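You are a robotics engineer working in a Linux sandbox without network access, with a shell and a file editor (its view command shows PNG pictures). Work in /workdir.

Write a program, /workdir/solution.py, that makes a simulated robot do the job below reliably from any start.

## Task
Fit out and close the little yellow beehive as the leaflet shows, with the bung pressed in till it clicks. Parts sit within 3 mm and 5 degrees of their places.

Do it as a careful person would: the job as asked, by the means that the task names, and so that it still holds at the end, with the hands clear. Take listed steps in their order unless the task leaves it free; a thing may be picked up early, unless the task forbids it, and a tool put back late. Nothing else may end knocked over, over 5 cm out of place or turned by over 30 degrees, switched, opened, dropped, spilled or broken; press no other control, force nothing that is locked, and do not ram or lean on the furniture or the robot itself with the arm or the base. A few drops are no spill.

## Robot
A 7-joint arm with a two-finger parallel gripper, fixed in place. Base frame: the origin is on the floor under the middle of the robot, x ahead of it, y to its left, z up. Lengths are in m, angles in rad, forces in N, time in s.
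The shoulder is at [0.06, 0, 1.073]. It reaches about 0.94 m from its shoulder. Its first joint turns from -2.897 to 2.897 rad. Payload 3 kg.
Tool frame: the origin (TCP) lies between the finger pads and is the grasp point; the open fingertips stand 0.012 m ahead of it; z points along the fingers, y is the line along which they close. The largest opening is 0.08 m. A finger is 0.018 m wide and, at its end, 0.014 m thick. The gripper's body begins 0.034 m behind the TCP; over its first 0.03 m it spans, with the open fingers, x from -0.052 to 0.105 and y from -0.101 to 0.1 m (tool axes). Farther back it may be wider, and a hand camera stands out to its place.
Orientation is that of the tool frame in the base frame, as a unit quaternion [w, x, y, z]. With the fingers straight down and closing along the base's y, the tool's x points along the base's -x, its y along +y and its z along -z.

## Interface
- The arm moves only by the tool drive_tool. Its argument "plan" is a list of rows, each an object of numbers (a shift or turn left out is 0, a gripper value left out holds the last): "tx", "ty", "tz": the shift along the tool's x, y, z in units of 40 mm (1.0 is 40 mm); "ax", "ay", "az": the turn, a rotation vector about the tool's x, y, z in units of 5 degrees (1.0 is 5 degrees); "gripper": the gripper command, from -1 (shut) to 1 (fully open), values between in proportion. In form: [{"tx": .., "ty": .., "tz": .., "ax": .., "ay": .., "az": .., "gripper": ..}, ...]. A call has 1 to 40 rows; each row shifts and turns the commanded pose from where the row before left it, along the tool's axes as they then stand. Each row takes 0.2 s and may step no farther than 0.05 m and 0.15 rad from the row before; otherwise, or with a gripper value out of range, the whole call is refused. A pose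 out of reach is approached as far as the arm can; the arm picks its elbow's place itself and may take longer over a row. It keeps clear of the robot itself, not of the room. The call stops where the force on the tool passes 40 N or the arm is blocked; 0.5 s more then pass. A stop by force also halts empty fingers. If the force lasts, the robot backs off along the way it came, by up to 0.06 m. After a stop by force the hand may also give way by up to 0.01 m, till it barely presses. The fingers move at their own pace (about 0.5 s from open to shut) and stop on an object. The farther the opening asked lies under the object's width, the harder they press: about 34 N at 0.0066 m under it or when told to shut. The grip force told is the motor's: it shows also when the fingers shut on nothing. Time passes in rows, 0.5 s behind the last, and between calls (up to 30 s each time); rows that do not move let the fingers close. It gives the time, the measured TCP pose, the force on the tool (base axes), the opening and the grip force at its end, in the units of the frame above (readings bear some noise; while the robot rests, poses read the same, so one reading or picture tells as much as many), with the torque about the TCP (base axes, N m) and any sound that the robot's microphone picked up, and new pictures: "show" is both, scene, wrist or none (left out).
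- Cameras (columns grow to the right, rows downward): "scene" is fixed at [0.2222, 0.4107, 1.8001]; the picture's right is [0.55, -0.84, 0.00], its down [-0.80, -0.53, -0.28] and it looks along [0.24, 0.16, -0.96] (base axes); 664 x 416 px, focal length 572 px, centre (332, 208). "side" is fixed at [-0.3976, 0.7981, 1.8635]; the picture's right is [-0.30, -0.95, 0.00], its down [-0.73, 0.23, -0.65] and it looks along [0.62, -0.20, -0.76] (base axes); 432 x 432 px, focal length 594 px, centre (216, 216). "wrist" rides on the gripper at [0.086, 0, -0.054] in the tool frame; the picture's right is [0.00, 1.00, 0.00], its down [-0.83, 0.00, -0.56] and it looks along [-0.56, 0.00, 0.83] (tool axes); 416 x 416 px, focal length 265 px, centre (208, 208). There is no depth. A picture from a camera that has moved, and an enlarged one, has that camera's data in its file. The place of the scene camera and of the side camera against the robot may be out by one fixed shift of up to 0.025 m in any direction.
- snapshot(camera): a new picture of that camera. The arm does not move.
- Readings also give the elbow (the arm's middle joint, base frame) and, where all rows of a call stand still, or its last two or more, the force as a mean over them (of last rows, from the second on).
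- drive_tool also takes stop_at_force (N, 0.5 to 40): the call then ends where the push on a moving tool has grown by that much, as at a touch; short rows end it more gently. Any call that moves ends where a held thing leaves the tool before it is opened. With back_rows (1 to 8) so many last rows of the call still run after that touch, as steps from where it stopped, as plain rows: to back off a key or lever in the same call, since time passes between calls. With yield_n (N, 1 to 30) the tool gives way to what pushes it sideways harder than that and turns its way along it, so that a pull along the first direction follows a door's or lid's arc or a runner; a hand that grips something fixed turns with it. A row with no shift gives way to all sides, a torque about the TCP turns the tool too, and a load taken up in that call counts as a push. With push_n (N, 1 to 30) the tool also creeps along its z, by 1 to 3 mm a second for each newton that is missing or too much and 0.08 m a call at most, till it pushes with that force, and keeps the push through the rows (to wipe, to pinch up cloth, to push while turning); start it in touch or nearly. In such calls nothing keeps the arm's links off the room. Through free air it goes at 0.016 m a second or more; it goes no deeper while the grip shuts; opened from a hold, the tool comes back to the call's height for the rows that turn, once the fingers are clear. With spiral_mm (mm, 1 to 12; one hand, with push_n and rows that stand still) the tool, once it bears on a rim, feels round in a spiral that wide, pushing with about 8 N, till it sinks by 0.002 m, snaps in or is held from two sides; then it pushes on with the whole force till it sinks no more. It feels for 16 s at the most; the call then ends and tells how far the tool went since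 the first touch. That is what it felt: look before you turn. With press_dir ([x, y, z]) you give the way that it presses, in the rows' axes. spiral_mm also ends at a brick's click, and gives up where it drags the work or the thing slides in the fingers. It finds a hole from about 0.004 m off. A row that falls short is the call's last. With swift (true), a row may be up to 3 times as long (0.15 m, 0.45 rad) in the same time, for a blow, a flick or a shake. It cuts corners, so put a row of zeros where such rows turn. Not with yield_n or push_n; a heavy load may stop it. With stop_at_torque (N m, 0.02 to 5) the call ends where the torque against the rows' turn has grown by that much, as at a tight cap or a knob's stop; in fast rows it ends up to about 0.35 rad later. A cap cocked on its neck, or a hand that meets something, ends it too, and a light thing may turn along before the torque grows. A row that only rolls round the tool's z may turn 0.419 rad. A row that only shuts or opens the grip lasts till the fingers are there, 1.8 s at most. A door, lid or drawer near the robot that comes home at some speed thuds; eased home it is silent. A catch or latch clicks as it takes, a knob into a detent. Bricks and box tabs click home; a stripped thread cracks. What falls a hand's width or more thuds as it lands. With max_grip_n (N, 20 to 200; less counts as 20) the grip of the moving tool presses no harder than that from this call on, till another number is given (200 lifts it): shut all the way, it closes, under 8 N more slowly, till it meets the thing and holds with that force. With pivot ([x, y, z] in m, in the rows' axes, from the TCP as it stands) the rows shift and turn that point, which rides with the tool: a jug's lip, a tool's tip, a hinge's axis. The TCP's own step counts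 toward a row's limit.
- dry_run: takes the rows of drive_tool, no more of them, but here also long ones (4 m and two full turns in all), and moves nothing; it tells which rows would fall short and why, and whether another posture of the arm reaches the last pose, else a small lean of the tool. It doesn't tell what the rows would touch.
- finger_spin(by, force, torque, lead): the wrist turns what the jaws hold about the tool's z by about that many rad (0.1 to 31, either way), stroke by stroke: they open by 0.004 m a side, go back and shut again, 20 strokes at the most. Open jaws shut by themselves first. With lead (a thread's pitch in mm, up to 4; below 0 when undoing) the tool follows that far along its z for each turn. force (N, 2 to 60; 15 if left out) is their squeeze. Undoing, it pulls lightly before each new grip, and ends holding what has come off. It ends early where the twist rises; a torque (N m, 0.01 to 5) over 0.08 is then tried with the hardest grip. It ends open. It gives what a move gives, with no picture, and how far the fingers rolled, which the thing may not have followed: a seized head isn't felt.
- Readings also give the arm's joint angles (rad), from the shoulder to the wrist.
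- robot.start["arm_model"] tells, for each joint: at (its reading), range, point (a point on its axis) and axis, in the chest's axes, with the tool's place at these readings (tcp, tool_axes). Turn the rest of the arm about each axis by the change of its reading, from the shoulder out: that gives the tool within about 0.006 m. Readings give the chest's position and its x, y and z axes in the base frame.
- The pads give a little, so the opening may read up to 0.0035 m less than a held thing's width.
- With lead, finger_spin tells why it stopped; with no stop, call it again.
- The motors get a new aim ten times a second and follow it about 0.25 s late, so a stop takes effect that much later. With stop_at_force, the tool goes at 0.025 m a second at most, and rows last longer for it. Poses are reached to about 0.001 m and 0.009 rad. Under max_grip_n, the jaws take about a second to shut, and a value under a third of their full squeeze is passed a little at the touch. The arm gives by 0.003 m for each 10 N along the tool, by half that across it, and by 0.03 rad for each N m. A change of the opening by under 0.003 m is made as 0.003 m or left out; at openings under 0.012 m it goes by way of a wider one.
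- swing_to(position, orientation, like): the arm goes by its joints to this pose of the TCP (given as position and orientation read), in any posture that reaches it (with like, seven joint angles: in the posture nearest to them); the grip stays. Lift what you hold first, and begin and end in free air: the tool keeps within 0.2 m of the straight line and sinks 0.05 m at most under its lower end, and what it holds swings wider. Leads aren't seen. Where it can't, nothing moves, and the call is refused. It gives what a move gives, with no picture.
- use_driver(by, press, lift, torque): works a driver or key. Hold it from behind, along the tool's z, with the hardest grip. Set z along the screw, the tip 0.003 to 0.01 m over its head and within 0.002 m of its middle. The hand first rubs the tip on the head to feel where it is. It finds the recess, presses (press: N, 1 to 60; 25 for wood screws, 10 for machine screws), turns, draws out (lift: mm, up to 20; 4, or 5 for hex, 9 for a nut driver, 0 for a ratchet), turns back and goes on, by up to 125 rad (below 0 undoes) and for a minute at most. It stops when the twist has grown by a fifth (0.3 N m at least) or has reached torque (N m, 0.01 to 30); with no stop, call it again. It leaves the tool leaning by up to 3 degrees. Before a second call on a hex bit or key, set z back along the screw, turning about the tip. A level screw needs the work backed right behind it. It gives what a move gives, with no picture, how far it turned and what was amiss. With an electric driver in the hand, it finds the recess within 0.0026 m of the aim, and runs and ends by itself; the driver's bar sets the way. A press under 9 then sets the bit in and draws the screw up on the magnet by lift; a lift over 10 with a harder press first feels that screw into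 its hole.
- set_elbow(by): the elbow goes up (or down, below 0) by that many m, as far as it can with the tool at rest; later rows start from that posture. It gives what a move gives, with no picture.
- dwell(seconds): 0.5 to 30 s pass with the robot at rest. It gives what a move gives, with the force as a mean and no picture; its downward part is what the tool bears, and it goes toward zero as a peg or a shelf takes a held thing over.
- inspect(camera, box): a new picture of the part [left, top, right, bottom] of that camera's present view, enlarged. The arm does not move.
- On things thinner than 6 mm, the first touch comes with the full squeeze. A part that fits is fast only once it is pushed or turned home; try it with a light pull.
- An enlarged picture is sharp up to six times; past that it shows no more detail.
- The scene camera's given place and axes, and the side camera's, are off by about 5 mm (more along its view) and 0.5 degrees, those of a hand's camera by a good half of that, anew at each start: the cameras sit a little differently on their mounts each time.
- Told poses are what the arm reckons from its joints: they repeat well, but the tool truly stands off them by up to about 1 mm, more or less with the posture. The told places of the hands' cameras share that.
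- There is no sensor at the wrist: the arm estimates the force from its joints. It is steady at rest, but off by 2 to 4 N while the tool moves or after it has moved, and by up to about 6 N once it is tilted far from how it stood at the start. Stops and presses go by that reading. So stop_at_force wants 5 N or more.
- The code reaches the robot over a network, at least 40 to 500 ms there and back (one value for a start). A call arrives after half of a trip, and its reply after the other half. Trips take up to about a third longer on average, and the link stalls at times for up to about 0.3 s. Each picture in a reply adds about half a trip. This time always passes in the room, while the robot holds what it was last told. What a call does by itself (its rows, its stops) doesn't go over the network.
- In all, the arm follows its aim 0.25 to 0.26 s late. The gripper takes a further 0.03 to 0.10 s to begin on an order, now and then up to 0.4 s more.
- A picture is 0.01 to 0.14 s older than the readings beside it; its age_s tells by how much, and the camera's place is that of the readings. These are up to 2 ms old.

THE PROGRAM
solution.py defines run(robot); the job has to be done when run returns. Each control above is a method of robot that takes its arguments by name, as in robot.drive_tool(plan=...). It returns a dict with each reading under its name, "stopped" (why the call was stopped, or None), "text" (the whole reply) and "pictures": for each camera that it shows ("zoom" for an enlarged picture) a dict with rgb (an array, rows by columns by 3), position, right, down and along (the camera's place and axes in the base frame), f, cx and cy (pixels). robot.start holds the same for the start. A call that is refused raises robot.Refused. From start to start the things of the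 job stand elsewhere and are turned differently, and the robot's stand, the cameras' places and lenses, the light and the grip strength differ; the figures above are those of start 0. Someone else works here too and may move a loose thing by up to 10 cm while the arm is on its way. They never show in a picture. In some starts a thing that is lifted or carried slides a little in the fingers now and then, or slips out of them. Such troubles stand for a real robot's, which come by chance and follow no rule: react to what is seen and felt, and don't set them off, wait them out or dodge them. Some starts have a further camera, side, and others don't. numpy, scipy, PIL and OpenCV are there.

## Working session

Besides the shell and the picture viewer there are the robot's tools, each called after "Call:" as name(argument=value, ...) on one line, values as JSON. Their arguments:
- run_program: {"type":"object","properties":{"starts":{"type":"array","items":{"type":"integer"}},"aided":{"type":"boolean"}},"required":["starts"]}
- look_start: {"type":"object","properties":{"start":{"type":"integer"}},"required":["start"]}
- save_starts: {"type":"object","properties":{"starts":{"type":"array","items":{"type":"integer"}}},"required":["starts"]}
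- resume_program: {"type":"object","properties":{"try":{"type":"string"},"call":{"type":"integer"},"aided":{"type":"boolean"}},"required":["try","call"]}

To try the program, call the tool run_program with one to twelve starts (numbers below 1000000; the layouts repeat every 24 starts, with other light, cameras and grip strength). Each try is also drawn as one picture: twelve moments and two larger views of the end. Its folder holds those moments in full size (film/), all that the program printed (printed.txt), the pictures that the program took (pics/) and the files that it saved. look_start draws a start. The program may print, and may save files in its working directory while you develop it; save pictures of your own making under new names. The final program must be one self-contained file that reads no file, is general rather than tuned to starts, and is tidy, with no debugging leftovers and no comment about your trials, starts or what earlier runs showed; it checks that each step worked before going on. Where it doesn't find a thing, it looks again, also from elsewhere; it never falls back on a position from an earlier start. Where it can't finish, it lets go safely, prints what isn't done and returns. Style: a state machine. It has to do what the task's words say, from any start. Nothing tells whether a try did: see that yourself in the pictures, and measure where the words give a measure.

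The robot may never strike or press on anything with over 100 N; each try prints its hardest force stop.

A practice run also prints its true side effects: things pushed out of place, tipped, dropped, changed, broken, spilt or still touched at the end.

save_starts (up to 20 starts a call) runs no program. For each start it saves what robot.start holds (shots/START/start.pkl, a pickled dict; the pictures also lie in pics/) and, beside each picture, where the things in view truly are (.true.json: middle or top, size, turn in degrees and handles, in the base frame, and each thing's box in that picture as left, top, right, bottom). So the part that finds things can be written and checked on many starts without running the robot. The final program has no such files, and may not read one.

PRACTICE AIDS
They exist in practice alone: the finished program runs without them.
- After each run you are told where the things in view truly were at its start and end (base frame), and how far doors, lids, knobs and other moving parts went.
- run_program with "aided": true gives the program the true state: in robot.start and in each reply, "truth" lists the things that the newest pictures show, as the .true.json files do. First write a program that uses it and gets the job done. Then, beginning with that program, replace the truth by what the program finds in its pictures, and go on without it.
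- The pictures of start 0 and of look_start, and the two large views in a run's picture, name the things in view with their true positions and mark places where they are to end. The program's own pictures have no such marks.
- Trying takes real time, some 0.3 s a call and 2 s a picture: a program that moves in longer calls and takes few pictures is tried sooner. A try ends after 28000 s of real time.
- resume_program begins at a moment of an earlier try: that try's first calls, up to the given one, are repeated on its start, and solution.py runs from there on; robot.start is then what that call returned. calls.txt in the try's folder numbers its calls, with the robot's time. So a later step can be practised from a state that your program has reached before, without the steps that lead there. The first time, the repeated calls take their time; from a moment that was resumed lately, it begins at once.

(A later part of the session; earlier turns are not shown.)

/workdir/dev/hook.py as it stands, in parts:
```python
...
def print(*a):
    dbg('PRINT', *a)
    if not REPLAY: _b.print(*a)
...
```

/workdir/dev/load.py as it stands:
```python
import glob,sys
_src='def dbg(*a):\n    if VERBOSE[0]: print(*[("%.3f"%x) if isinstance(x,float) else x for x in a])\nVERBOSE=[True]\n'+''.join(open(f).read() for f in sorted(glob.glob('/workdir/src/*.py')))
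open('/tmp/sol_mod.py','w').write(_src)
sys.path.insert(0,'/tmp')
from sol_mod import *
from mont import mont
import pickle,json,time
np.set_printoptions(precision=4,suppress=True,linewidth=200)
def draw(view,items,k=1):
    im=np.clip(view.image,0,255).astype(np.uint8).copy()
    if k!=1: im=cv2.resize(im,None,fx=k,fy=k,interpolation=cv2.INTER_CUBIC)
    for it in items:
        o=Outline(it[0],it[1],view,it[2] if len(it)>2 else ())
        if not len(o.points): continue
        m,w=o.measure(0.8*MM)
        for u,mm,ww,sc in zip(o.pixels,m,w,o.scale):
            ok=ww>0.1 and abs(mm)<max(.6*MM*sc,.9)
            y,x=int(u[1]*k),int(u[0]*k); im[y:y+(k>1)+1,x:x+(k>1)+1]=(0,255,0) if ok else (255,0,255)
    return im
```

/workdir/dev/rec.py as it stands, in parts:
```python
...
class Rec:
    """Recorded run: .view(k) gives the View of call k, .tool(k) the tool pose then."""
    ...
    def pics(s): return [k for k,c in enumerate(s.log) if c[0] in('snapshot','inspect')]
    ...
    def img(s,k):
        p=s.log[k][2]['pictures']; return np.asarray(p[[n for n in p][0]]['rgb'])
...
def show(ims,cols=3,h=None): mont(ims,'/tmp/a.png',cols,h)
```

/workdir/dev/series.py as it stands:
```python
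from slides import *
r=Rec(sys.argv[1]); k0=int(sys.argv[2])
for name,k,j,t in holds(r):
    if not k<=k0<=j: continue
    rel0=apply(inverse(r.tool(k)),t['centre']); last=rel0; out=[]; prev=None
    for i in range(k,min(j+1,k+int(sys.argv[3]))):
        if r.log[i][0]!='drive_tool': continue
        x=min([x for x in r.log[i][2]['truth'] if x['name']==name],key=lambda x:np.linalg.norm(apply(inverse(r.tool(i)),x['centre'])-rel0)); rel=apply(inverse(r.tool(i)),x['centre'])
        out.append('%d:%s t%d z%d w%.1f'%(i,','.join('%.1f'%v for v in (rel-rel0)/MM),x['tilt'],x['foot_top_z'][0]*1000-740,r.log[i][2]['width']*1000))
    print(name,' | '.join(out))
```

Call:
run_program(starts=[2,3,4,6,7,10], aided=true)

```text
start 2: the program ran to its end; ended at 403 s after 242 calls; force stops 0; side effects: none; picture: runs/018_start2/film.png
truly, at the start (base frame, m): comb frame middle [0.656, 0.488, 0.797], turned -47.0 degrees; comb frame middle [0.688, 0.453, 0.797], turned -47.0 degrees; comb frame middle [0.72, 0.419, 0.797], turned -47.0 degrees; comb frame middle [0.752, 0.385, 0.797], turned -47.0 degrees; queen excluder middle [0.545, 0.382, 0.789], turned -50.0 degrees; bee feeder middle [0.596, 0.326, 0.784], turned -46.0 degrees; entrance block middle [0.596, 0.224, 0.751], turned 74.0 degrees; crown board middle [0.338, 0.772, 0.75], turned -49.0 degrees; hive roof middle [0.207, 0.678, 0.768], turned -47.0 degrees; feed hole bung middle [0.649, 0.289, 0.749], turned 29.0 degrees
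truly, at the end (base frame, m): comb frame middle [0.656, 0.488, 0.797], turned -47.0 degrees; comb frame middle [0.459, 0.595, 0.797], turned 135.0 degrees; comb frame middle [0.484, 0.57, 0.798], turned 135.0 degrees; comb frame middle [0.507, 0.546, 0.797], turned -45.0 degrees; queen excluder middle [0.524, 0.53, 0.794], turned 135.0 degrees; bee feeder middle [0.543, 0.511, 0.794], turned 135.0 degrees; entrance block middle [0.596, 0.224, 0.751], turned 74.0 degrees; crown board middle [0.338, 0.772, 0.75], turned -49.0 degrees; hive roof middle [0.207, 0.678, 0.768], turned -47.0 degrees; feed hole bung middle [0.649, 0.289, 0.749], turned 29.0 degrees; mating hive body middle [0.479, 0.549, 0.79], turned -45.0 degrees; beehive leaflet middle [0.66, 0.731, 0.873], turned -45.0 degrees; excluder holder middle [0.546, 0.38, 0.751], turned -50.0 degrees; frame holder middle [0.704, 0.437, 0.79], turned -47.0 degrees
Not done: comb frame 4, entrance block, crown board, bung, roof

start 3: the program ran to its end; ended at 438 s after 258 calls; force stops 0; side effects: none; picture: runs/018_start3/film.png
truly, at the start (base frame, m): comb frame middle [0.557, 0.442, 0.797], turned -49.0 degrees; comb frame middle [0.587, 0.407, 0.797], turned -49.0 degrees; comb frame middle [0.618, 0.371, 0.797], turned -49.0 degrees; comb frame middle [0.649, 0.336, 0.797], turned -49.0 degrees; queen excluder middle [0.427, 0.332, 0.789], turned -54.0 degrees; bee feeder middle [0.545, 0.228, 0.784], turned -51.0 degrees; entrance block middle [0.556, 0.157, 0.751], turned 52.0 degrees; crown board middle [0.282, 0.803, 0.75], turned -34.0 degrees; hive roof middle [0.144, 0.637, 0.768], turned -42.0 degrees; feed hole bung middle [0.791, 0.367, 0.749], turned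 115.0 degrees
truly, at the end (base frame, m): comb frame middle [0.556, 0.442, 0.797], turned -49.0 degrees; comb frame middle [0.354, 0.56, 0.797], turned 135.0 degrees; comb frame middle [0.378, 0.535, 0.797], turned -45.0 degrees; comb frame middle [0.402, 0.511, 0.797], turned 135.0 degrees; queen excluder middle [0.418, 0.494, 0.794], turned 135.0 degrees; bee feeder middle [0.439, 0.473, 0.794], turned 135.0 degrees; entrance block middle [0.556, 0.157, 0.751], turned 52.0 degrees; crown board middle [0.282, 0.803, 0.75], turned -34.0 degrees; hive roof middle [0.144, 0.637, 0.768], turned -42.0 degrees; feed hole bung middle [0.791, 0.367, 0.749], turned 115.0 degrees; mating hive body middle [0.373, 0.514, 0.79], turned -45.0 degrees; beehive leaflet middle [0.616, 0.637, 0.873], turned -45.0 degrees; excluder holder middle [0.43, 0.329, 0.751], turned -54.0 degrees; frame holder middle [0.602, 0.389, 0.79], turned -49.0 degrees
Not done: comb frame 4, entrance block, crown board, bung, roof

start 4: the program ran to its end; ended at 244 s after 111 calls; force stops 0; side effects: none; picture: runs/018_start4/film.png
truly, at the start (base frame, m): comb frame middle [0.284, 0.565, 0.797], turned 138.0 degrees; comb frame middle [0.249, 0.597, 0.797], turned 138.0 degrees; comb frame middle [0.214, 0.628, 0.797], turned 138.0 degrees; comb frame middle [0.179, 0.66, 0.797], turned 138.0 degrees; queen excluder middle [0.364, 0.73, 0.789], turned 161.0 degrees; bee feeder middle [0.275, 0.828, 0.784], turned -92.0 degrees; entrance block middle [0.499, 0.623, 0.751], turned 148.0 degrees; crown board middle [0.603, 0.25, 0.75], turned 139.0 degrees; hive roof middle [0.727, 0.357, 0.768], turned 130.0 degrees; feed hole bung middle [0.173, 0.771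, 0.749], turned -93.0 degrees; beehive leaflet middle [0.259, 0.33, 0.873], turned 135.0 degrees; frame holder middle [0.232, 0.613, 0.79], turned 138.0 degrees; mating hive body middle [0.44, 0.511, 0.79], turned 135.0 degrees
truly, at the end (base frame, m): comb frame middle [0.284, 0.565, 0.797], turned 138.0 degrees; comb frame middle [0.249, 0.597, 0.797], turned 138.0 degrees; comb frame middle [0.214, 0.628, 0.797], turned 138.0 degrees; comb frame middle [0.179, 0.66, 0.797], turned 138.0 degrees; queen excluder middle [0.395, 0.53, 0.794], turned -45.0 degrees; bee feeder middle [0.422, 0.493, 0.827], turned -46.0 degrees; entrance block middle [0.499, 0.623, 0.751], turned 148.0 degrees; crown board middle [0.603, 0.25, 0.75], turned 139.0 degrees; hive roof middle [0.727, 0.357, 0.768], turned 130.0 degrees; feed hole bung middle [0.173, 0.771, 0.749], turned -93.0 degrees; mating hive body middle [0.44, 0.511, 0.79], turned 135.0 degrees; excluder holder middle [0.363, 0.73, 0.751], turned 161.0 degrees
Not done: feeder, comb frame 1, comb frame 2, comb frame 3, comb frame 4, entrance block, crown board, bung, roof

start 6: the program ran to its end; ended at 434 s after 252 calls; force stops 0; side effects: none; picture: runs/018_start6/film.png
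truly, at the start (base frame, m): comb frame middle [0.511, 0.484, 0.797], turned -46.0 degrees; comb frame middle [0.544, 0.451, 0.797], turned -46.0 degrees; comb frame middle [0.577, 0.417, 0.797], turned -46.0 degrees; comb frame middle [0.61, 0.384, 0.797], turned -46.0 degrees; queen excluder middle [0.415, 0.35, 0.789], turned -69.0 degrees; bee feeder middle [0.531, 0.292, 0.784], turned -151.0 degrees; entrance block middle [0.705, 0.505, 0.751], turned 143.0 degrees; crown board middle [0.183, 0.81, 0.75], turned -42.0 degrees; hive roof middle [0.099, 0.662, 0.768], turned -48.0 degrees; feed hole bung middle [0.438, 0.248, 0.749], turned 71.0 degrees; excluder holder middle [0.415, 0.348, 0.751], turned -69.0 degrees; mating hive body middle [0.337, 0.549, 0.79], turned -45.0 degrees; frame holder middle [0.56, 0.434, 0.79], turned -46.0 degrees
truly, at the end (base frame, m): comb frame middle [0.511, 0.484, 0.797], turned -46.0 degrees; comb frame middle [0.318, 0.595, 0.797], turned -45.0 degrees; comb frame middle [0.342, 0.57, 0.797], turned 135.0 degrees; comb frame middle [0.367, 0.546, 0.797], turned 135.0 degrees; queen excluder middle [0.383, 0.53, 0.794], turned 135.0 degrees; bee feeder middle [0.401, 0.51, 0.794], turned 135.0 degrees; entrance block middle [0.705, 0.505, 0.751], turned 143.0 degrees; crown board middle [0.183, 0.81, 0.75], turned -42.0 degrees; hive roof middle [0.099, 0.662, 0.768], turned -48.0 degrees; feed hole bung middle [0.438, 0.248, 0.749], turned 71.0 degrees; mating hive body middle [0.338, 0.549, 0.79], turned -45.0 degrees; beehive leaflet middle [0.519, 0.731, 0.873], turned -45.0 degrees; excluder holder middle [0.415, 0.349, 0.751], turned -69.0 degrees; frame holder middle [0.56, 0.434, 0.79], turned -46.0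 degrees
Not done: comb frame 4, entrance block, crown board, bung, roof

start 7: the program ran to its end; ended at 335 s after 166 calls; force stops 0; side effects: mh frame3 on the floor; picture: runs/018_start7/film.png
truly, at the start (base frame, m): comb frame middle [0.654, 0.325, 0.797], turned -43.0 degrees; comb frame middle [0.688, 0.293, 0.797], turned -43.0 degrees; comb frame middle [0.722, 0.261, 0.797], turned -43.0 degrees; comb frame middle [0.757, 0.23, 0.797], turned -43.0 degrees; queen excluder middle [0.542, 0.239, 0.789], turned -43.0 degrees; bee feeder middle [0.61, 0.196, 0.784], turned -41.0 degrees; entrance block middle [0.552, 0.111, 0.751], turned 61.0 degrees; crown board middle [0.35, 0.654, 0.75], turned -45.0 degrees; hive roof middle [0.212, 0.559, 0.768], turned -49.0 degrees; feed hole bung middle [0.657, 0.065, 0.749], turned -128.0 degrees; mating hive body middle [0.479, 0.408, 0.79], turned -45.0 degrees
truly, at the end (base frame, m): comb frame middle [0.654, 0.325, 0.797], turned -43.0 degrees; comb frame middle [0.688, 0.293, 0.797], turned -43.0 degrees; comb frame middle [0.722, 0.261, 0.797], turned -43.0 degrees; comb frame middle [0.338, 0.302, 0.049], turned -21.0 degrees; queen excluder middle [0.523, 0.387, 0.794], turned -45.0 degrees; bee feeder middle [0.545, 0.368, 0.794], turned 135.0 degrees; entrance block middle [0.552, 0.111, 0.751], turned 61.0 degrees; crown board middle [0.35, 0.654, 0.75], turned -45.0 degrees; hive roof middle [0.212, 0.559, 0.768], turned -49.0 degrees; feed hole bung middle [0.657, 0.065, 0.749], turned -128.0 degrees; frame holder middle [0.705, 0.277, 0.79], turned -43.0 degrees; excluder holder middle [0.545, 0.236, 0.751], turned -44.0 degrees; mating hive body middle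 [0.479, 0.408, 0.79], turned -45.0 degrees; beehive leaflet middle [0.66, 0.59, 0.873], turned -45.0 degrees
Not done: comb frame 1, comb frame 2, comb frame 3, comb frame 4, entrance block, crown board, bung, roof

start 10: the program ran to its end; ended at 352 s after 231 calls; force stops 0; side effects: none; picture: runs/018_start10/film.png
truly, at the start (base frame, m): comb frame middle [0.346, 0.5, 0.797], turned 135.0 degrees; comb frame middle [0.313, 0.533, 0.797], turned 135.0 degrees; comb frame middle [0.28, 0.567, 0.797], turned 135.0 degrees; comb frame middle [0.247, 0.6, 0.797], turned 135.0 degrees; queen excluder middle [0.453, 0.602, 0.789], turned 134.0 degrees; bee feeder middle [0.593, 0.595, 0.784], turned -138.0 degrees; entrance block middle [0.367, 0.634, 0.751], turned -153.0 degrees; crown board middle [0.674, 0.072, 0.75], turned -93.0 degrees; hive roof middle [0.787, 0.296, 0.768], turned 130.0 degrees; feed hole bung middle [0.403, 0.736, 0.749], turned -108.0 degrees; beehive leaflet middle [0.298, 0.297, 0.873], turned 136.0 degrees; frame holder middle [0.297, 0.55, 0.79], turned 135.0 degrees; mating hive body middle [0.511, 0.441, 0.79], turned 135.0 degrees; excluder holder middle [0.451, 0.603, 0.751], turned 134.0 degrees
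truly, at the end (base frame, m): comb frame middle [0.483, 0.444, 0.797], turned 135.0 degrees; comb frame middle [0.506, 0.42, 0.797], turned 135.0 degrees; comb frame middle [0.531, 0.396, 0.797], turned 135.0 degrees; comb frame middle [0.247, 0.6, 0.797], turned 135.0 degrees; queen excluder middle [0.466, 0.46, 0.794], turned -45.0 degrees; bee feeder middle [0.447, 0.478, 0.794], turned -45.0 degrees; entrance block middle [0.367, 0.634, 0.751], turned -153.0 degrees; crown board middle [0.674, 0.072, 0.75], turned -93.0 degrees; hive roof middle [0.787, 0.296, 0.768], turned 130.0 degrees; feed hole bung middle [0.403, 0.736, 0.749], turned -108.0 degrees; mating hive body middle [0.511, 0.441, 0.79], turned 135.0 degrees; beehive leaflet middle [0.298, 0.297, 0.873], turned 136.0 degrees; excluder holder middle [0.451, 0.603, 0.751], turned 133.0 degrees; frame holder middle [0.297, 0.55, 0.79], turned 135.0 degrees
Not done: comb frame 4, entrance block, crown board, bung, roof
```

```bash
cd /workdir && cat > dev/rng <<'E'
#!/bin/bash
W=${4:-105} /workdir/dev/lg $1 | awk -F'[][]' -v a=$2 -v b=$3 '$2>=a && $2<=b' | grep -v "STOP touch\|lookout\|at grasp"; echo
E
chmod +x dev/rng; python dev/ev.py 018 | sed 's/BAD[-0-9./ ]*//' | cut -c1-200; dev/rng 018_start2 236 250; dev/rng 018_start4 62 90 150;  dev/rng 018_start7 125 142 150; cd dev; python slides.py 018; python series.py 018_start7 132 14; python series.py 018_start4 75 14
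```

```text
018_start2 243 HELD1@39 HELD1@48 HELD1@88 HELD1@97 HELD1@139 HELD1@142 HELD1@177 HELD1@221 HELD1@230 PRINT@241
018_start3 259 HELD1@90 HELD1@99 HELD1@136 HELD1@142 HELD1@145 HELD1@189 HELD1@195 PRINT@257
018_start4 112 HELD1@40 HELD1@83 SLIPPED@85 SEARCH@89 PRINT@110
018_start6 253 HELD1@44 HELD1@50 HELD1@56 HELD1@98 HELD1@107 HELD1@184 HELD1@236 PRINT@251
018_start7 167 HELD1@40 HELD1@46 HELD1@81 HELD1@87 HELD1@93 SLIPPED@126 thud@127 SEARCH@130 SEARCH@138 SEARCH@146 SEARCH@154 SEARCH@162 PRINT@165
018_start10 232 HELD1@41 HELD1@47 HELD1@50 HELD1@89 HELD1@127 PRINT@230
[236] down False [-0.7 -0.8 1.1 -0.3 0.2 -0.1] [1.7 1.6 1. ]
[241] follow hive body 0.951 [ 0.5 -0.3 0.1 0 0 0 ] seen 0.761
[241] CHECK comb frame 3 1.000 [-0.8 0.5 0 0. 0.1 -0.2] telling 0.509
[241] == CHOOSE comb frame 4
[241] == GIVE_UP comb frame 4
[241] PRINT Not done: comb frame 4, entrance block, crown board, bung, roof
[242] cpu 37.605

[63] follow hive body 0.956 [ 0.1 -0.3 -0.1 -0.1 0 0 ] seen 0.630
[63] CHECK queen excluder 1.000 [-0.8 1.7 0 0 -0.1 0.4] telling 0.374
[63] == CHOOSE feeder
[63] plan 3.044 [ 2.4 0 85.6] tilt -24 aside 0.000 
[66] find frame holder False 0.560
[66] find bung False 0.560
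[67] follow feeder 0.897 [-0.4 0.2 -0.1 0 0 -0.1] seen 0.959
[69] follow feeder 0.707 [ 0.7 0 0. 0 0 0.1] seen 0.939
[77] shut 11.600 [-0.13 0.01 -0.19 -0.18 0.28 0.09] [ 1.1 -1. 3.2]
[83] HELD1 0.610 [-1.5 -0.1 1.9 0.1 1.1 -0.1]
[83] follow hive body 0.906 [ 0.1 0.2 -0.8 0 0. -0.1] seen 0.490
[85] STOP stopped in row 5: the held thing left the tool; the commanded pose is now the measured one [0.4069, 0.5388, 0.9773] [0.8, 1.2, -0.7]
[85] SLIPPED
[85] == CHOOSE feeder
[85] plan 3.071 [ 2.4 0 85.6] tilt -24 aside 0.000 
[88] find frame holder False 0.560
[88] find feeder False 0.350
[88] find bung False 0.560
[89] follow feeder 0.143 [10.6 6.3 0 0. 0 8.5] seen 0.949
[89] == SEARCH feeder

[126] STOP stopped in row 12: the held thing left the tool; the commanded pose is now the measured one [0.5343, 0.3859, 0.9843] [-0.1, 0.4, -2.0]
[126] SLIPPED
[126] == CHOOSE comb frame 1
[126] plan 0.861 [0 0 90.5] tilt 0 aside 0.000 
[127] SOUND heard thud, thud, thud
[129] find excluder holder False 0.560
[129] find entrance block False 0.560
[129] find bung False 0.560
[130] follow frame holder 0.766 [ 0.2 0.1 0 0. 0 -0.1] seen 0.738
[130] follow comb frame 1 0.275 [-1.5 0 0. 0 -3. 0 ] seen 0.640
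[130] == SEARCH comb frame 1
[133] find frame holder True 0.664
[133] == CHOOSE comb frame 1
[133] plan 0.861 [0 0 90.5] tilt 0 aside 0.000 
[137] find excluder holder False 0.560
[137] find entrance block False 0.560
[137] find bung False 0.560
[138] follow frame holder 0.750 [ 0.1 -0.3 0.1 0 0. -0.1] seen 0.741
[138] follow comb frame 1 0.274 [ 0.5 0 0. 0 -4.5 0 ] seen 0.640
[138] == SEARCH comb frame 1
[141] find frame holder True 0.659
[141] == CHOOSE comb frame 1
[141] plan 0.861 [0 0 90.5] tilt 0 aside 0.000 

018_start10 
018_start2 
018_start3 excluder 50(+17):[-1  0  3] t0 | frame 132(+3):[0 0 4] t0 | frame 187(+4):[0 0 3] t0
018_start4 feeder OUT 85(+8)
018_start6 excluder 47(+10):[2 1 0] t2 | frame 156(+23):[2 1 1] t0 | frame 180(+3):[-1  0  4] t0
018_start7 frame OUT 126(+3)
```

```bash
cd /workdir/dev && python - <<'E'
from rec import *
for n,ks,name in (('018_start7',range(122,130),'comb frame'),('018_start4',range(77,88),'bee feeder')):
    r=Rec(n)
    for k in ks:
        c=r.log[k]
        if c[0]!='drive_tool': continue
        ts=[t for t in c[2]['truth'] if t['name']==name]
        t=min(ts,key=lambda t:t['centre'][0]+t['centre'][1]*0) if k>125 or 'feed' in name else max(ts,key=lambda t:t['centre'][0]+5*t['centre'][2])
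        print(k,c[2]['clock'],len(c[1].get('plan',[])),c[2].get('position'),c[2].get('width'),c[2].get('gripper_force'),t['centre'],t['yaw'],t['tilt'],t['foot_top_z'],c[2].get('heard',''))
r=Rec('018_start4'); r7=Rec('018_start7')
print(r.pics()[-8:], r7.pics()[-12:])
show([r.img(r.pics()[-8]),r7.img(133)]+[r.img(len(r.log)-1)[:,100:516]],3,416)
E
```

```text
122 220.2 1 [0.7565, 0.2301, 0.8458] 0.0284 0.1 [0.757, 0.23, 0.797] -43.0 0 [0.755, 0.839] 
123 221.4 2 [0.7565, 0.23, 0.8458] 0.0148 35.0 [0.757, 0.23, 0.798] -43.0 0 [0.755, 0.84] 
124 222.9 5 [0.7559, 0.2302, 0.8713] 0.0148 34.7 [0.756, 0.23, 0.823] -43.0 0 [0.781, 0.865] 
125 225.0 6 [0.756, 0.2302, 0.9843] 0.0148 35.0 [0.756, 0.23, 0.936] -43.0 0 [0.894, 0.978] 
126 227.6 14 [0.5343, 0.3859, 0.9843] 0.0 24.3 [0.47, 0.28, 0.832] -48.0 158 [0.772, 0.892] 
127 230.8 13 [0.7565, 0.2304, 0.925] 0.0 24.0 [0.338, 0.302, 0.049] -21.0 82 [-0.011, 0.11] thud, thud, thud
128 231.8 1 [0.7564, 0.2306, 0.9252] 0.0281 0.0 [0.338, 0.302, 0.049] -21.0 82 [-0.011, 0.11] 
77 157.0 2 [0.2742, 0.8261, 0.8254] 0.0116 43.8 [0.275, 0.828, 0.784] -92.0 0 [0.74, 0.828] 
78 158.7 5 [0.2746, 0.8261, 0.85] 0.0116 44.2 [0.276, 0.827, 0.809] -92.0 0 [0.765, 0.853] 
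79 160.9 7 [0.274, 0.8263, 0.9751] 0.0116 43.8 [0.275, 0.828, 0.934] -92.0 0 [0.89, 0.978] 
80 166.8 26 [0.5054, 0.5065, 0.9747] 0.0115 43.9 [0.505, 0.508, 0.933] -46.0 1 [0.889, 0.978] 
81 167.7 1 [0.5052, 0.5067, 0.9606] 0.0115 44.1 [0.505, 0.508, 0.919] -46.0 1 [0.874, 0.964] 
84 170.2 1 [0.5051, 0.5066, 0.977] 0.0115 43.7 [0.505, 0.508, 0.936] -46.0 1 [0.891, 0.981] 
85 171.8 7 [0.4069, 0.5388, 0.9773] 0.0 33.7 [0.422, 0.493, 0.827] -46.0 64 [0.765, 0.89] 
86 177.3 24 [0.2735, 0.8262, 0.9093] 0.0 33.5 [0.422, 0.493, 0.827] -46.0 64 [0.765, 0.89] 
87 178.4 1 [0.2737, 0.8262, 0.9095] 0.024 0.1 [0.422, 0.493, 0.827] -46.0 64 [0.765, 0.89] 
[97, 99, 101, 103, 106, 108, 110, 111] [138, 141, 145, 146, 149, 153, 154, 157, 161, 162, 165, 166]
```

```bash
cd /workdir && for s in 2 3 10; do echo "-- $s"; grep -h "held \|HELD1\|shut\|FAILED" runs/018_start$s/log.txt | sed 's/  */ /g; s/\[\([0-9]*\)\] shut \([0-9]*\).*/|\n\1 w\2:/; s/^\[[0-9]*\] //; s/held //; s/HELD1 /S/; s/\([01]\.[0-9][0-9]\)[0-9] \[ */\1[/' | awk '/\[/{split($0,p,/[][]/); n=split(p[2],v," "); printf "%s(%s,%s,%s;%s) ",p[1],v[1],v[2],v[3],v[5]; next}{printf "%s ",$0; if($0=="|")print ""}'; echo; done
```

```text
-- 2
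| 
32 w3: S0.88(1.2,0.,-2.4;-0.2) 0.87(1.3,0.1,-2.4;-0.2) S0.90(2.4,0.2,-3.5;-0.3) | 
81 w11: S0.72(-3.,0.1,3.4;0.4) 0.69(-3.1,-0.,3.3;0.5) S0.77(-2.8,-0.1,2.7;0.7) | 
127 w15: 0.57(-0.2,-0.,-0.;-0.) S0.61(-0.2,-0.,-0.7;-0.3) S0.76(-0.2,0.1,-0.7;-0.6) | 
170 w15: S0.71(-0.1,-0.,-0.7;-0.5) 0.72(-0.3,0.2,-0.7;-0.5) 0.86(-0.3,0.2,-0.7;-0.4) | 
214 w15: S0.87(-0.4,-0.1,-0.5;-0.1) 0.82(-0.6,-0.3,-0.5;-0.2) S0.90(-0.4,-0.1,-0.8;-0.3) 
-- 3
| 
33 w3: 0.74(-0.1,0.2,-0.;-0.1) 0.79(-0.1,0.,-0.;0.) 0.81(-0.1,0.,-0.;-0.) | 
83 w11: S0.70(-2.7,0.1,3.6;0.5) 0.56(-2.8,-0.,3.5;0.6) S0.71(-2.6,-0.1,3.;0.7) | 
129 w14: S0.68(0.5,0.2,3.2;-0.2) S0.56(1.3,0.3,-0.1;-0.5) S0.69(0.3,0.,3.5;-0.3) 0.68(0.2,0.3,3.5;-0.2) 0.92(0.2,0.1,3.5;-0.3) | 
183 w15: S0.68(-0.2,0.1,2.4;-0.) S0.83(-1.3,0.,4.4;-0.1) 0.94(-1.1,-0.,4.5;-0.1) | 
230 w15: 0.90(0.1,-0.,0.;0.1) 0.90(0.1,-0.,-0.;0.1) 0.92(-0.1,0.,-0.;0.) 
-- 10
| 
33 w3: S0.88(-0.,-0.1,-1.2;-0.3) S0.93(1.2,-0.,-3.6;-0.5) S0.96(2.2,0.2,-4.9;-0.8) | 
76 w11: 0.75(-0.1,0.1,-0.;0.) S0.72(-3.,0.,3.4;0.9) 0.67(-3.1,-0.1,3.4;0.8) 0.73(-3.,-0.,3.4;0.9) | 
121 w14: S0.62(-0.2,0.3,-0.9;-0.2) 0.62(-0.3,0.2,-0.9;-0.2) 0.86(-0.2,0.,-0.9;-0.2) | 
160 w15: 0.87(0.1,0.,0.;0.1) 0.86(-0.1,0.1,-0.;0.1) 0.93(-0.2,0.,-0.;0.) | 
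203 w15: 0.94(0.,0.2,0.;0.1) 0.90(0.1,0.3,0.;0.1) 0.97(0.2,0.1,0.;-0.) 
```

```bash
cd /workdir && wc -l src/* && cat src/00_header.py src/10_geometry.py src/20_shapes.py
```

```text
   13 src/00_header.py
  106 src/10_geometry.py
  117 src/20_shapes.py
  322 src/30_vision.py
  211 src/40_arm.py
  185 src/50_bench.py
  151 src/60_steps.py
  331 src/70_machine.py
 1436 total
"""Fit out and close the little yellow beehive."""

import itertools
from collections import Counter
from dataclasses import dataclass
from enum import Enum

import cv2
import numpy as np
from scipy import fft, ndimage
from scipy.optimize import least_squares
from scipy.spatial.transform import Rotation

MM = 1e-3
DEG = np.pi / 180


# ----------------------------------------------------------------------------
# Poses (4 x 4 matrices) and boxes ([low corner, high corner])
# ----------------------------------------------------------------------------

def pose(rotation=None, position=(0, 0, 0)):
    T = np.eye(4)
    if rotation is not None:
        T[:3, :3] = rotation
    T[:3, 3] = position
    return T


def shift(x=0.0, y=0.0, z=0.0):
    return pose(None, (x, y, z))


def turn(x=0.0, y=0.0, z=0.0):
    return pose(Rotation.from_rotvec([x, y, z]).as_matrix())


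def upright(position, yaw):
    return shift(*position) @ turn(z=yaw)


def inverse(T):
    return np.linalg.inv(T)


def apply(T, points):
    return np.asarray(points) @ T[:3, :3].T + T[:3, 3]


def yaw_of(T):
    return np.arctan2(T[1, 0], T[0, 0])


def lean_of(T):
    return np.arccos(np.clip(T[2, 2], -1, 1))


def rotvec(R):
    return Rotation.from_matrix(R).as_rotvec()


def wrap(angle, period=2 * np.pi):
    return (angle + period / 2) % period - period / 2


def nudged(T, axes, change):
    """T after a shift and a turn (six numbers) along and about the frame `axes`."""
    return axes @ shift(*change[:3]) @ turn(*change[3:]) @ inverse(axes) @ T


def offset(T, reference):
    """Shift and turn (six numbers) of T in the frame `reference`."""
    relative = inverse(reference) @ T
    return np.r_[relative[:3, 3], rotvec(relative[:3, :3])]


def between(A, B, share):
    """The pose that share of the way from A to B."""
    rotation = turn(*share * rotvec(A[:3, :3].T @ B[:3, :3]))[:3, :3]
    return pose(A[:3, :3] @ rotation, A[:3, 3] + share * (B[:3, 3] - A[:3, 3]))


def boxes_mm(*spans):
    """Boxes from rows of (x0, x1, y0, y1, z0, z1) in mm."""
    spans = np.sort(np.array(spans, float).reshape(-1, 3, 2), axis=2)
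    return spans.transpose(0, 2, 1) * MM


def hidden(points, eye, boxes):
    """Which points have one of the boxes between them and the eye."""
    ray = eye - points
    ray = np.where(np.abs(ray) < 1e-9, 1e-9, ray)[:, None]
    low = (boxes[None, :, 0] + 2e-5 - points[:, None]) / ray
    high = (boxes[None, :, 1] - 2e-5 - points[:, None]) / ray
    enter, leave = np.minimum(low, high).max(2), np.maximum(low, high).min(2)
    return ((enter < leave) & (leave > 0) & (enter < 1)).any(1)


def gap(pose_a, boxes_a, pose_b, boxes_b):
    """Least distance between two sets of boxes by separating axes (below 0: they overlap)."""
    A, B = pose_a[:3, :3].T, pose_b[:3, :3].T
    axes = np.vstack([A, B, np.cross(A[:, None], B[None]).reshape(9, 3)])
    length = np.linalg.norm(axes, axis=1)
    axes = axes[length > 1e-3] / length[length > 1e-3, None]
    middle_a = apply(pose_a, boxes_a.mean(1)) @ axes.T
    middle_b = apply(pose_b, boxes_b.mean(1)) @ axes.T
    half_a = (boxes_a[:, 1] - boxes_a[:, 0]) / 2 @ np.abs(A @ axes.T)
    half_b = (boxes_b[:, 1] - boxes_b[:, 0]) / 2 @ np.abs(B @ axes.T)
    apart = np.abs(middle_a[:, None] - middle_b[None]) - half_a[:, None] - half_b[None]
    return apart.max(2).min()


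def distance(points, T, boxes):
    """Distance of each point from a set of boxes."""
    local = apply(inverse(T), points)[:, None]
    outside = np.maximum(np.maximum(boxes[None, :, 0] - local, local - boxes[None, :, 1]), 0)
    return np.linalg.norm(outside, axis=2).min(1)


# ----------------------------------------------------------------------------
# The kit. Each shape has its origin under its middle, z up; measures are in mm.
# ----------------------------------------------------------------------------

class Shape:
    """A body made of boxes, with points along its edges and the coloured face it is found by.

    rings: round edges as (radius, height). face: a level face as (colour, height, outline),
    the outline being a radius or a list of (x0, x1, y0, y1). hull: its boxes for collisions.
    blind: boxes that hide edges and have none. symmetry: how often it looks alike in a full turn.
    """

    def __init__(self, spans, face=None, rings=(), hull=None, blind=(), step=3.0, least=1, symmetry=2):
        self.boxes = boxes_mm(*spans, *blind)
        self.hull = self.boxes if hull is None else boxes_mm(*hull)
        self.face, self.symmetry = face, symmetry
        self.low, self.high = self.hull[:, 0].min(0), self.hull[:, 1].max(0)
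        self.middle = (self.low + self.high) / 2
        self.radius = np.linalg.norm(self.high - self.low) / 2
        edges = list(self._box_edges(boxes_mm(*spans), step * MM, least))
        for radius, height in rings:
            angle = np.arange(0, 2 * np.pi, step / 2 / radius)
            c, s, zero = np.cos(angle), np.sin(angle), np.zeros_like(angle)
            edges.append((np.c_[radius * c, radius * s, zero + height] * MM, np.c_[-s, c, zero],
                          np.full(len(angle), height == max(h for _, h in rings))))
        self.points, self.tangents, self.on_top = (np.concatenate(part) for part in zip(*edges))

    def corners(self, T, margin=0.0):
        return apply(T, list(itertools.product(*zip(self.low - margin, self.high + margin))))

    def alike(self, T):
        """The poses in which it looks as it does at T."""
        return [T @ turn(z=2 * np.pi * k / self.symmetry) for k in range(self.symmetry)]

    def _box_edges(self, boxes, step, least):
        """Points, directions and a 'bounds a top face' mark for the outer edges of the boxes."""
        unit = np.eye(3)
        for box, along, i, j in itertools.product(boxes, range(3), (0, 1), (0, 1)):
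            u, v = (along + 1) % 3, (along + 2) % 3
            count = max(least, int((box[1, along] - box[0, along]) / step))
            share = np.outer((np.arange(count) + 0.5) / count, unit[along]) + i * unit[u] + j * unit[v]
            points = box[0] + share * (box[1] - box[0])
            filled = 0
            for du, dv in itertools.product((-5e-5, 5e-5), repeat=2):
                probe = (points + du * unit[u] + dv * unit[v])[:, None]
                filled += ((probe > self.boxes[:, 0]) & (probe < self.boxes[:, 1])).all(2).any(1)
            keep = filled == 1
            yield points[keep], np.tile(unit[along], (keep.sum(), 1)), share[keep, 2] == 1


NOTCH_X = (22, -12, -46, -80)       # frame notches along the hive
SLOT_X = 46                         # excluder slot
CRADLE = (-30, -73)                 # the entrance block's place on the landing board
RACK_X = (-70.5, -23.5, 23.5, 70.5)  # frame notches along the frame holder


def notched_walls(half_length, floor, notches, half_width):
    """The two long walls of the hive or the frame holder, with notches for the frames' lugs."""
    cuts = sorted(x + side * half_width for x in notches for side in (-1, 1))
    ends = [-half_length] + cuts + [half_length]
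    spans = []
    for s in (-1, 1):
        spans.append((-half_length, half_length, s * 56, s * 60, floor, 100))
        for k, (a, b) in enumerate(zip(ends, ends[1:])):
            spans.append((a, b, s * 48.2, s * 56, floor, 91 if k % 2 else 100))
    return spans


def hive_shape():
    walls = notched_walls(109, 10, NOTCH_X, 8.8)
    spans = [span for span in walls if not (span[0] > 0 and span[1] == 109)]
    x = CRADLE[0]
    for s in (-1, 1):
        spans += [(NOTCH_X[0] + 8.8, SLOT_X - 3.2, s * 48.2, s * 56, 10, 100),
                  (SLOT_X - 3.2, SLOT_X + 3.2, s * 52, s * 56, 10, 100),
                  (SLOT_X + 3.2, 109, s * 48.2, s * 56, 10, 100),
                  (s * 97.3, s * 109, -48.2, 48.2, 10, 100),
                  (x + s * 26.2, x + s * 32.4, -89.6, -60, 10, 16)]
    spans += [(-109, 109, -60, 60, 0, 10), (x - 45, x + 45, -96, -60, 0, 10),
              (x - 26.2, x + 26.2, -89.6, -86, 10, 13)]
    rim = [(-109, 109, 48, 60), (-109, 109, -60, -48), (-109, -97, -60, 60), (97, 109, -60, 60)]
    return Shape(spans, ("yellow", 100, rim),
                 hull=[(*wall, 0, 100) for wall in rim] + [(x - 45, x + 45, -96, -60, 0, 16)], symmetry=1)


def rack_shape(filled):
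    """The frame holder with the top bars of the frames that hang at these places."""
    walls = [(-90, 90, 48, 60), (-90, 90, -60, -48)]
    bars = [(x - 8, x + 8, -55, 55) for x in filled]
    spans = notched_walls(90, 8, [x for x in RACK_X if x not in filled], 8.8) + [(-90, 90, -60, 60, 0, 8)]
    return Shape(spans + [(*bar, 91, 99) for bar in bars], ("pale", 100, walls + bars),
                 hull=[(*wall, 0, 100) for wall in walls], blind=[(x - 4, x + 4, -44, 44, 15, 92) for x in filled])


HIVE = hive_shape()
EMPTY_STAND = Shape([(-24, 24, -60, 60, 0, 22)], ("pale", 22, [(-24, 24, -60, 60)]))
FULL_STAND = Shape([(-24, 24, -60, 60, 0, 22)], ("white", 93, [(-2, 2, -51, 51)]), hull=[(-24, 24, -60, 60, 0, 22)],
                   blind=[(-6, 6, -52, 52, 22, 93)])
EXCLUDER = Shape([(-2, 2, -51, 51, 0, 88)], ("white", 88, [(-2, 2, -51, 51)]), step=5.0, least=14)
FEEDER = Shape([(-20.4, 20.4, -45, 45, 0, 3), (-20.4, -18.4, -45, 45, 3, 66.3), (18.4, 20.4, -45, 45, 3, 66.3),
                (-18.4, 18.4, -45, -43, 3, 66.3), (-18.4, 18.4, 43, 45, 3, 66.3), (-17.4, 17.4, -5.8, 5.8, 3, 88)],
               ("blue", 55, [(-21, 21, -45, 45)]), hull=[(-21, 21, -45.5, 45.5, 0, 67), (-18, 18, -6, 6, 67, 88)])
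FRAME = Shape([(-8.1, 8.1, -55, 55, 76, 84), (-4, 4, -44, 44, 0, 76)], ("pale", 84, [(-8, 8, -55, 55)]), least=14)
BLOCK = Shape([(-24.6, -7.2, -11.6, 11.6, 0, 22), (7.2, 24.6, -11.6, 11.6, 0, 22), (-7.2, 7.2, -11.6, 11.6, 9, 22)],
              ("red", 18, [(-25, 25, -12, 12)]), hull=[(-25, 25, -12, 12, 0, 22)], step=1.5)
BOARD = Shape([(-109, 109, -60, 60, 0, 6), (-55.8, -42.4, -56, 56, 6, 20), (42.4, 55.8, -56, 56, 6, 20)],
              ("pale", 6, [(-109, 109, -60, 60)]), rings=[(13.5, 6.05)])
BUNG = Shape([], ("tan", 17, 18.5), rings=[(18.6, 17), (18.8, 6.3)], symmetry=24,
             hull=[(-18.5, 18.5, -9, 9, 0, 17.5), (-9, 9, -18.5, 18.5, 0, 17.5)],
             blind=[(-17, 17, -7, 7, 6.4, 16.9), (-7, 7, -17, 17, 6.4, 16.9), (-13, 13, -13, 13, 6.4, 16.9)])
ROOF = Shape([(-119.5, 119.5, -70.5, 70.5, 0, 36.5), (-49.2, 49.2, -9.8, 9.8, 36.5, 57)],
             ("white", 36, [(-120, 120, -71, 71)]), hull=[(-120.5, 120.5, -71.5, 71.5, 0, 37), (-50, 50, -10, 10, 37, 57)])
TABLE = Shape([(-3000, 3000, -3000, 3000, -100, 0)], step=1000)
LEAFLET = Shape([(-210, 210, 0, 1, 0, 297)], step=6.0, symmetry=1)
LEAFLET_LEAN = turn(x=-27 * DEG)
```

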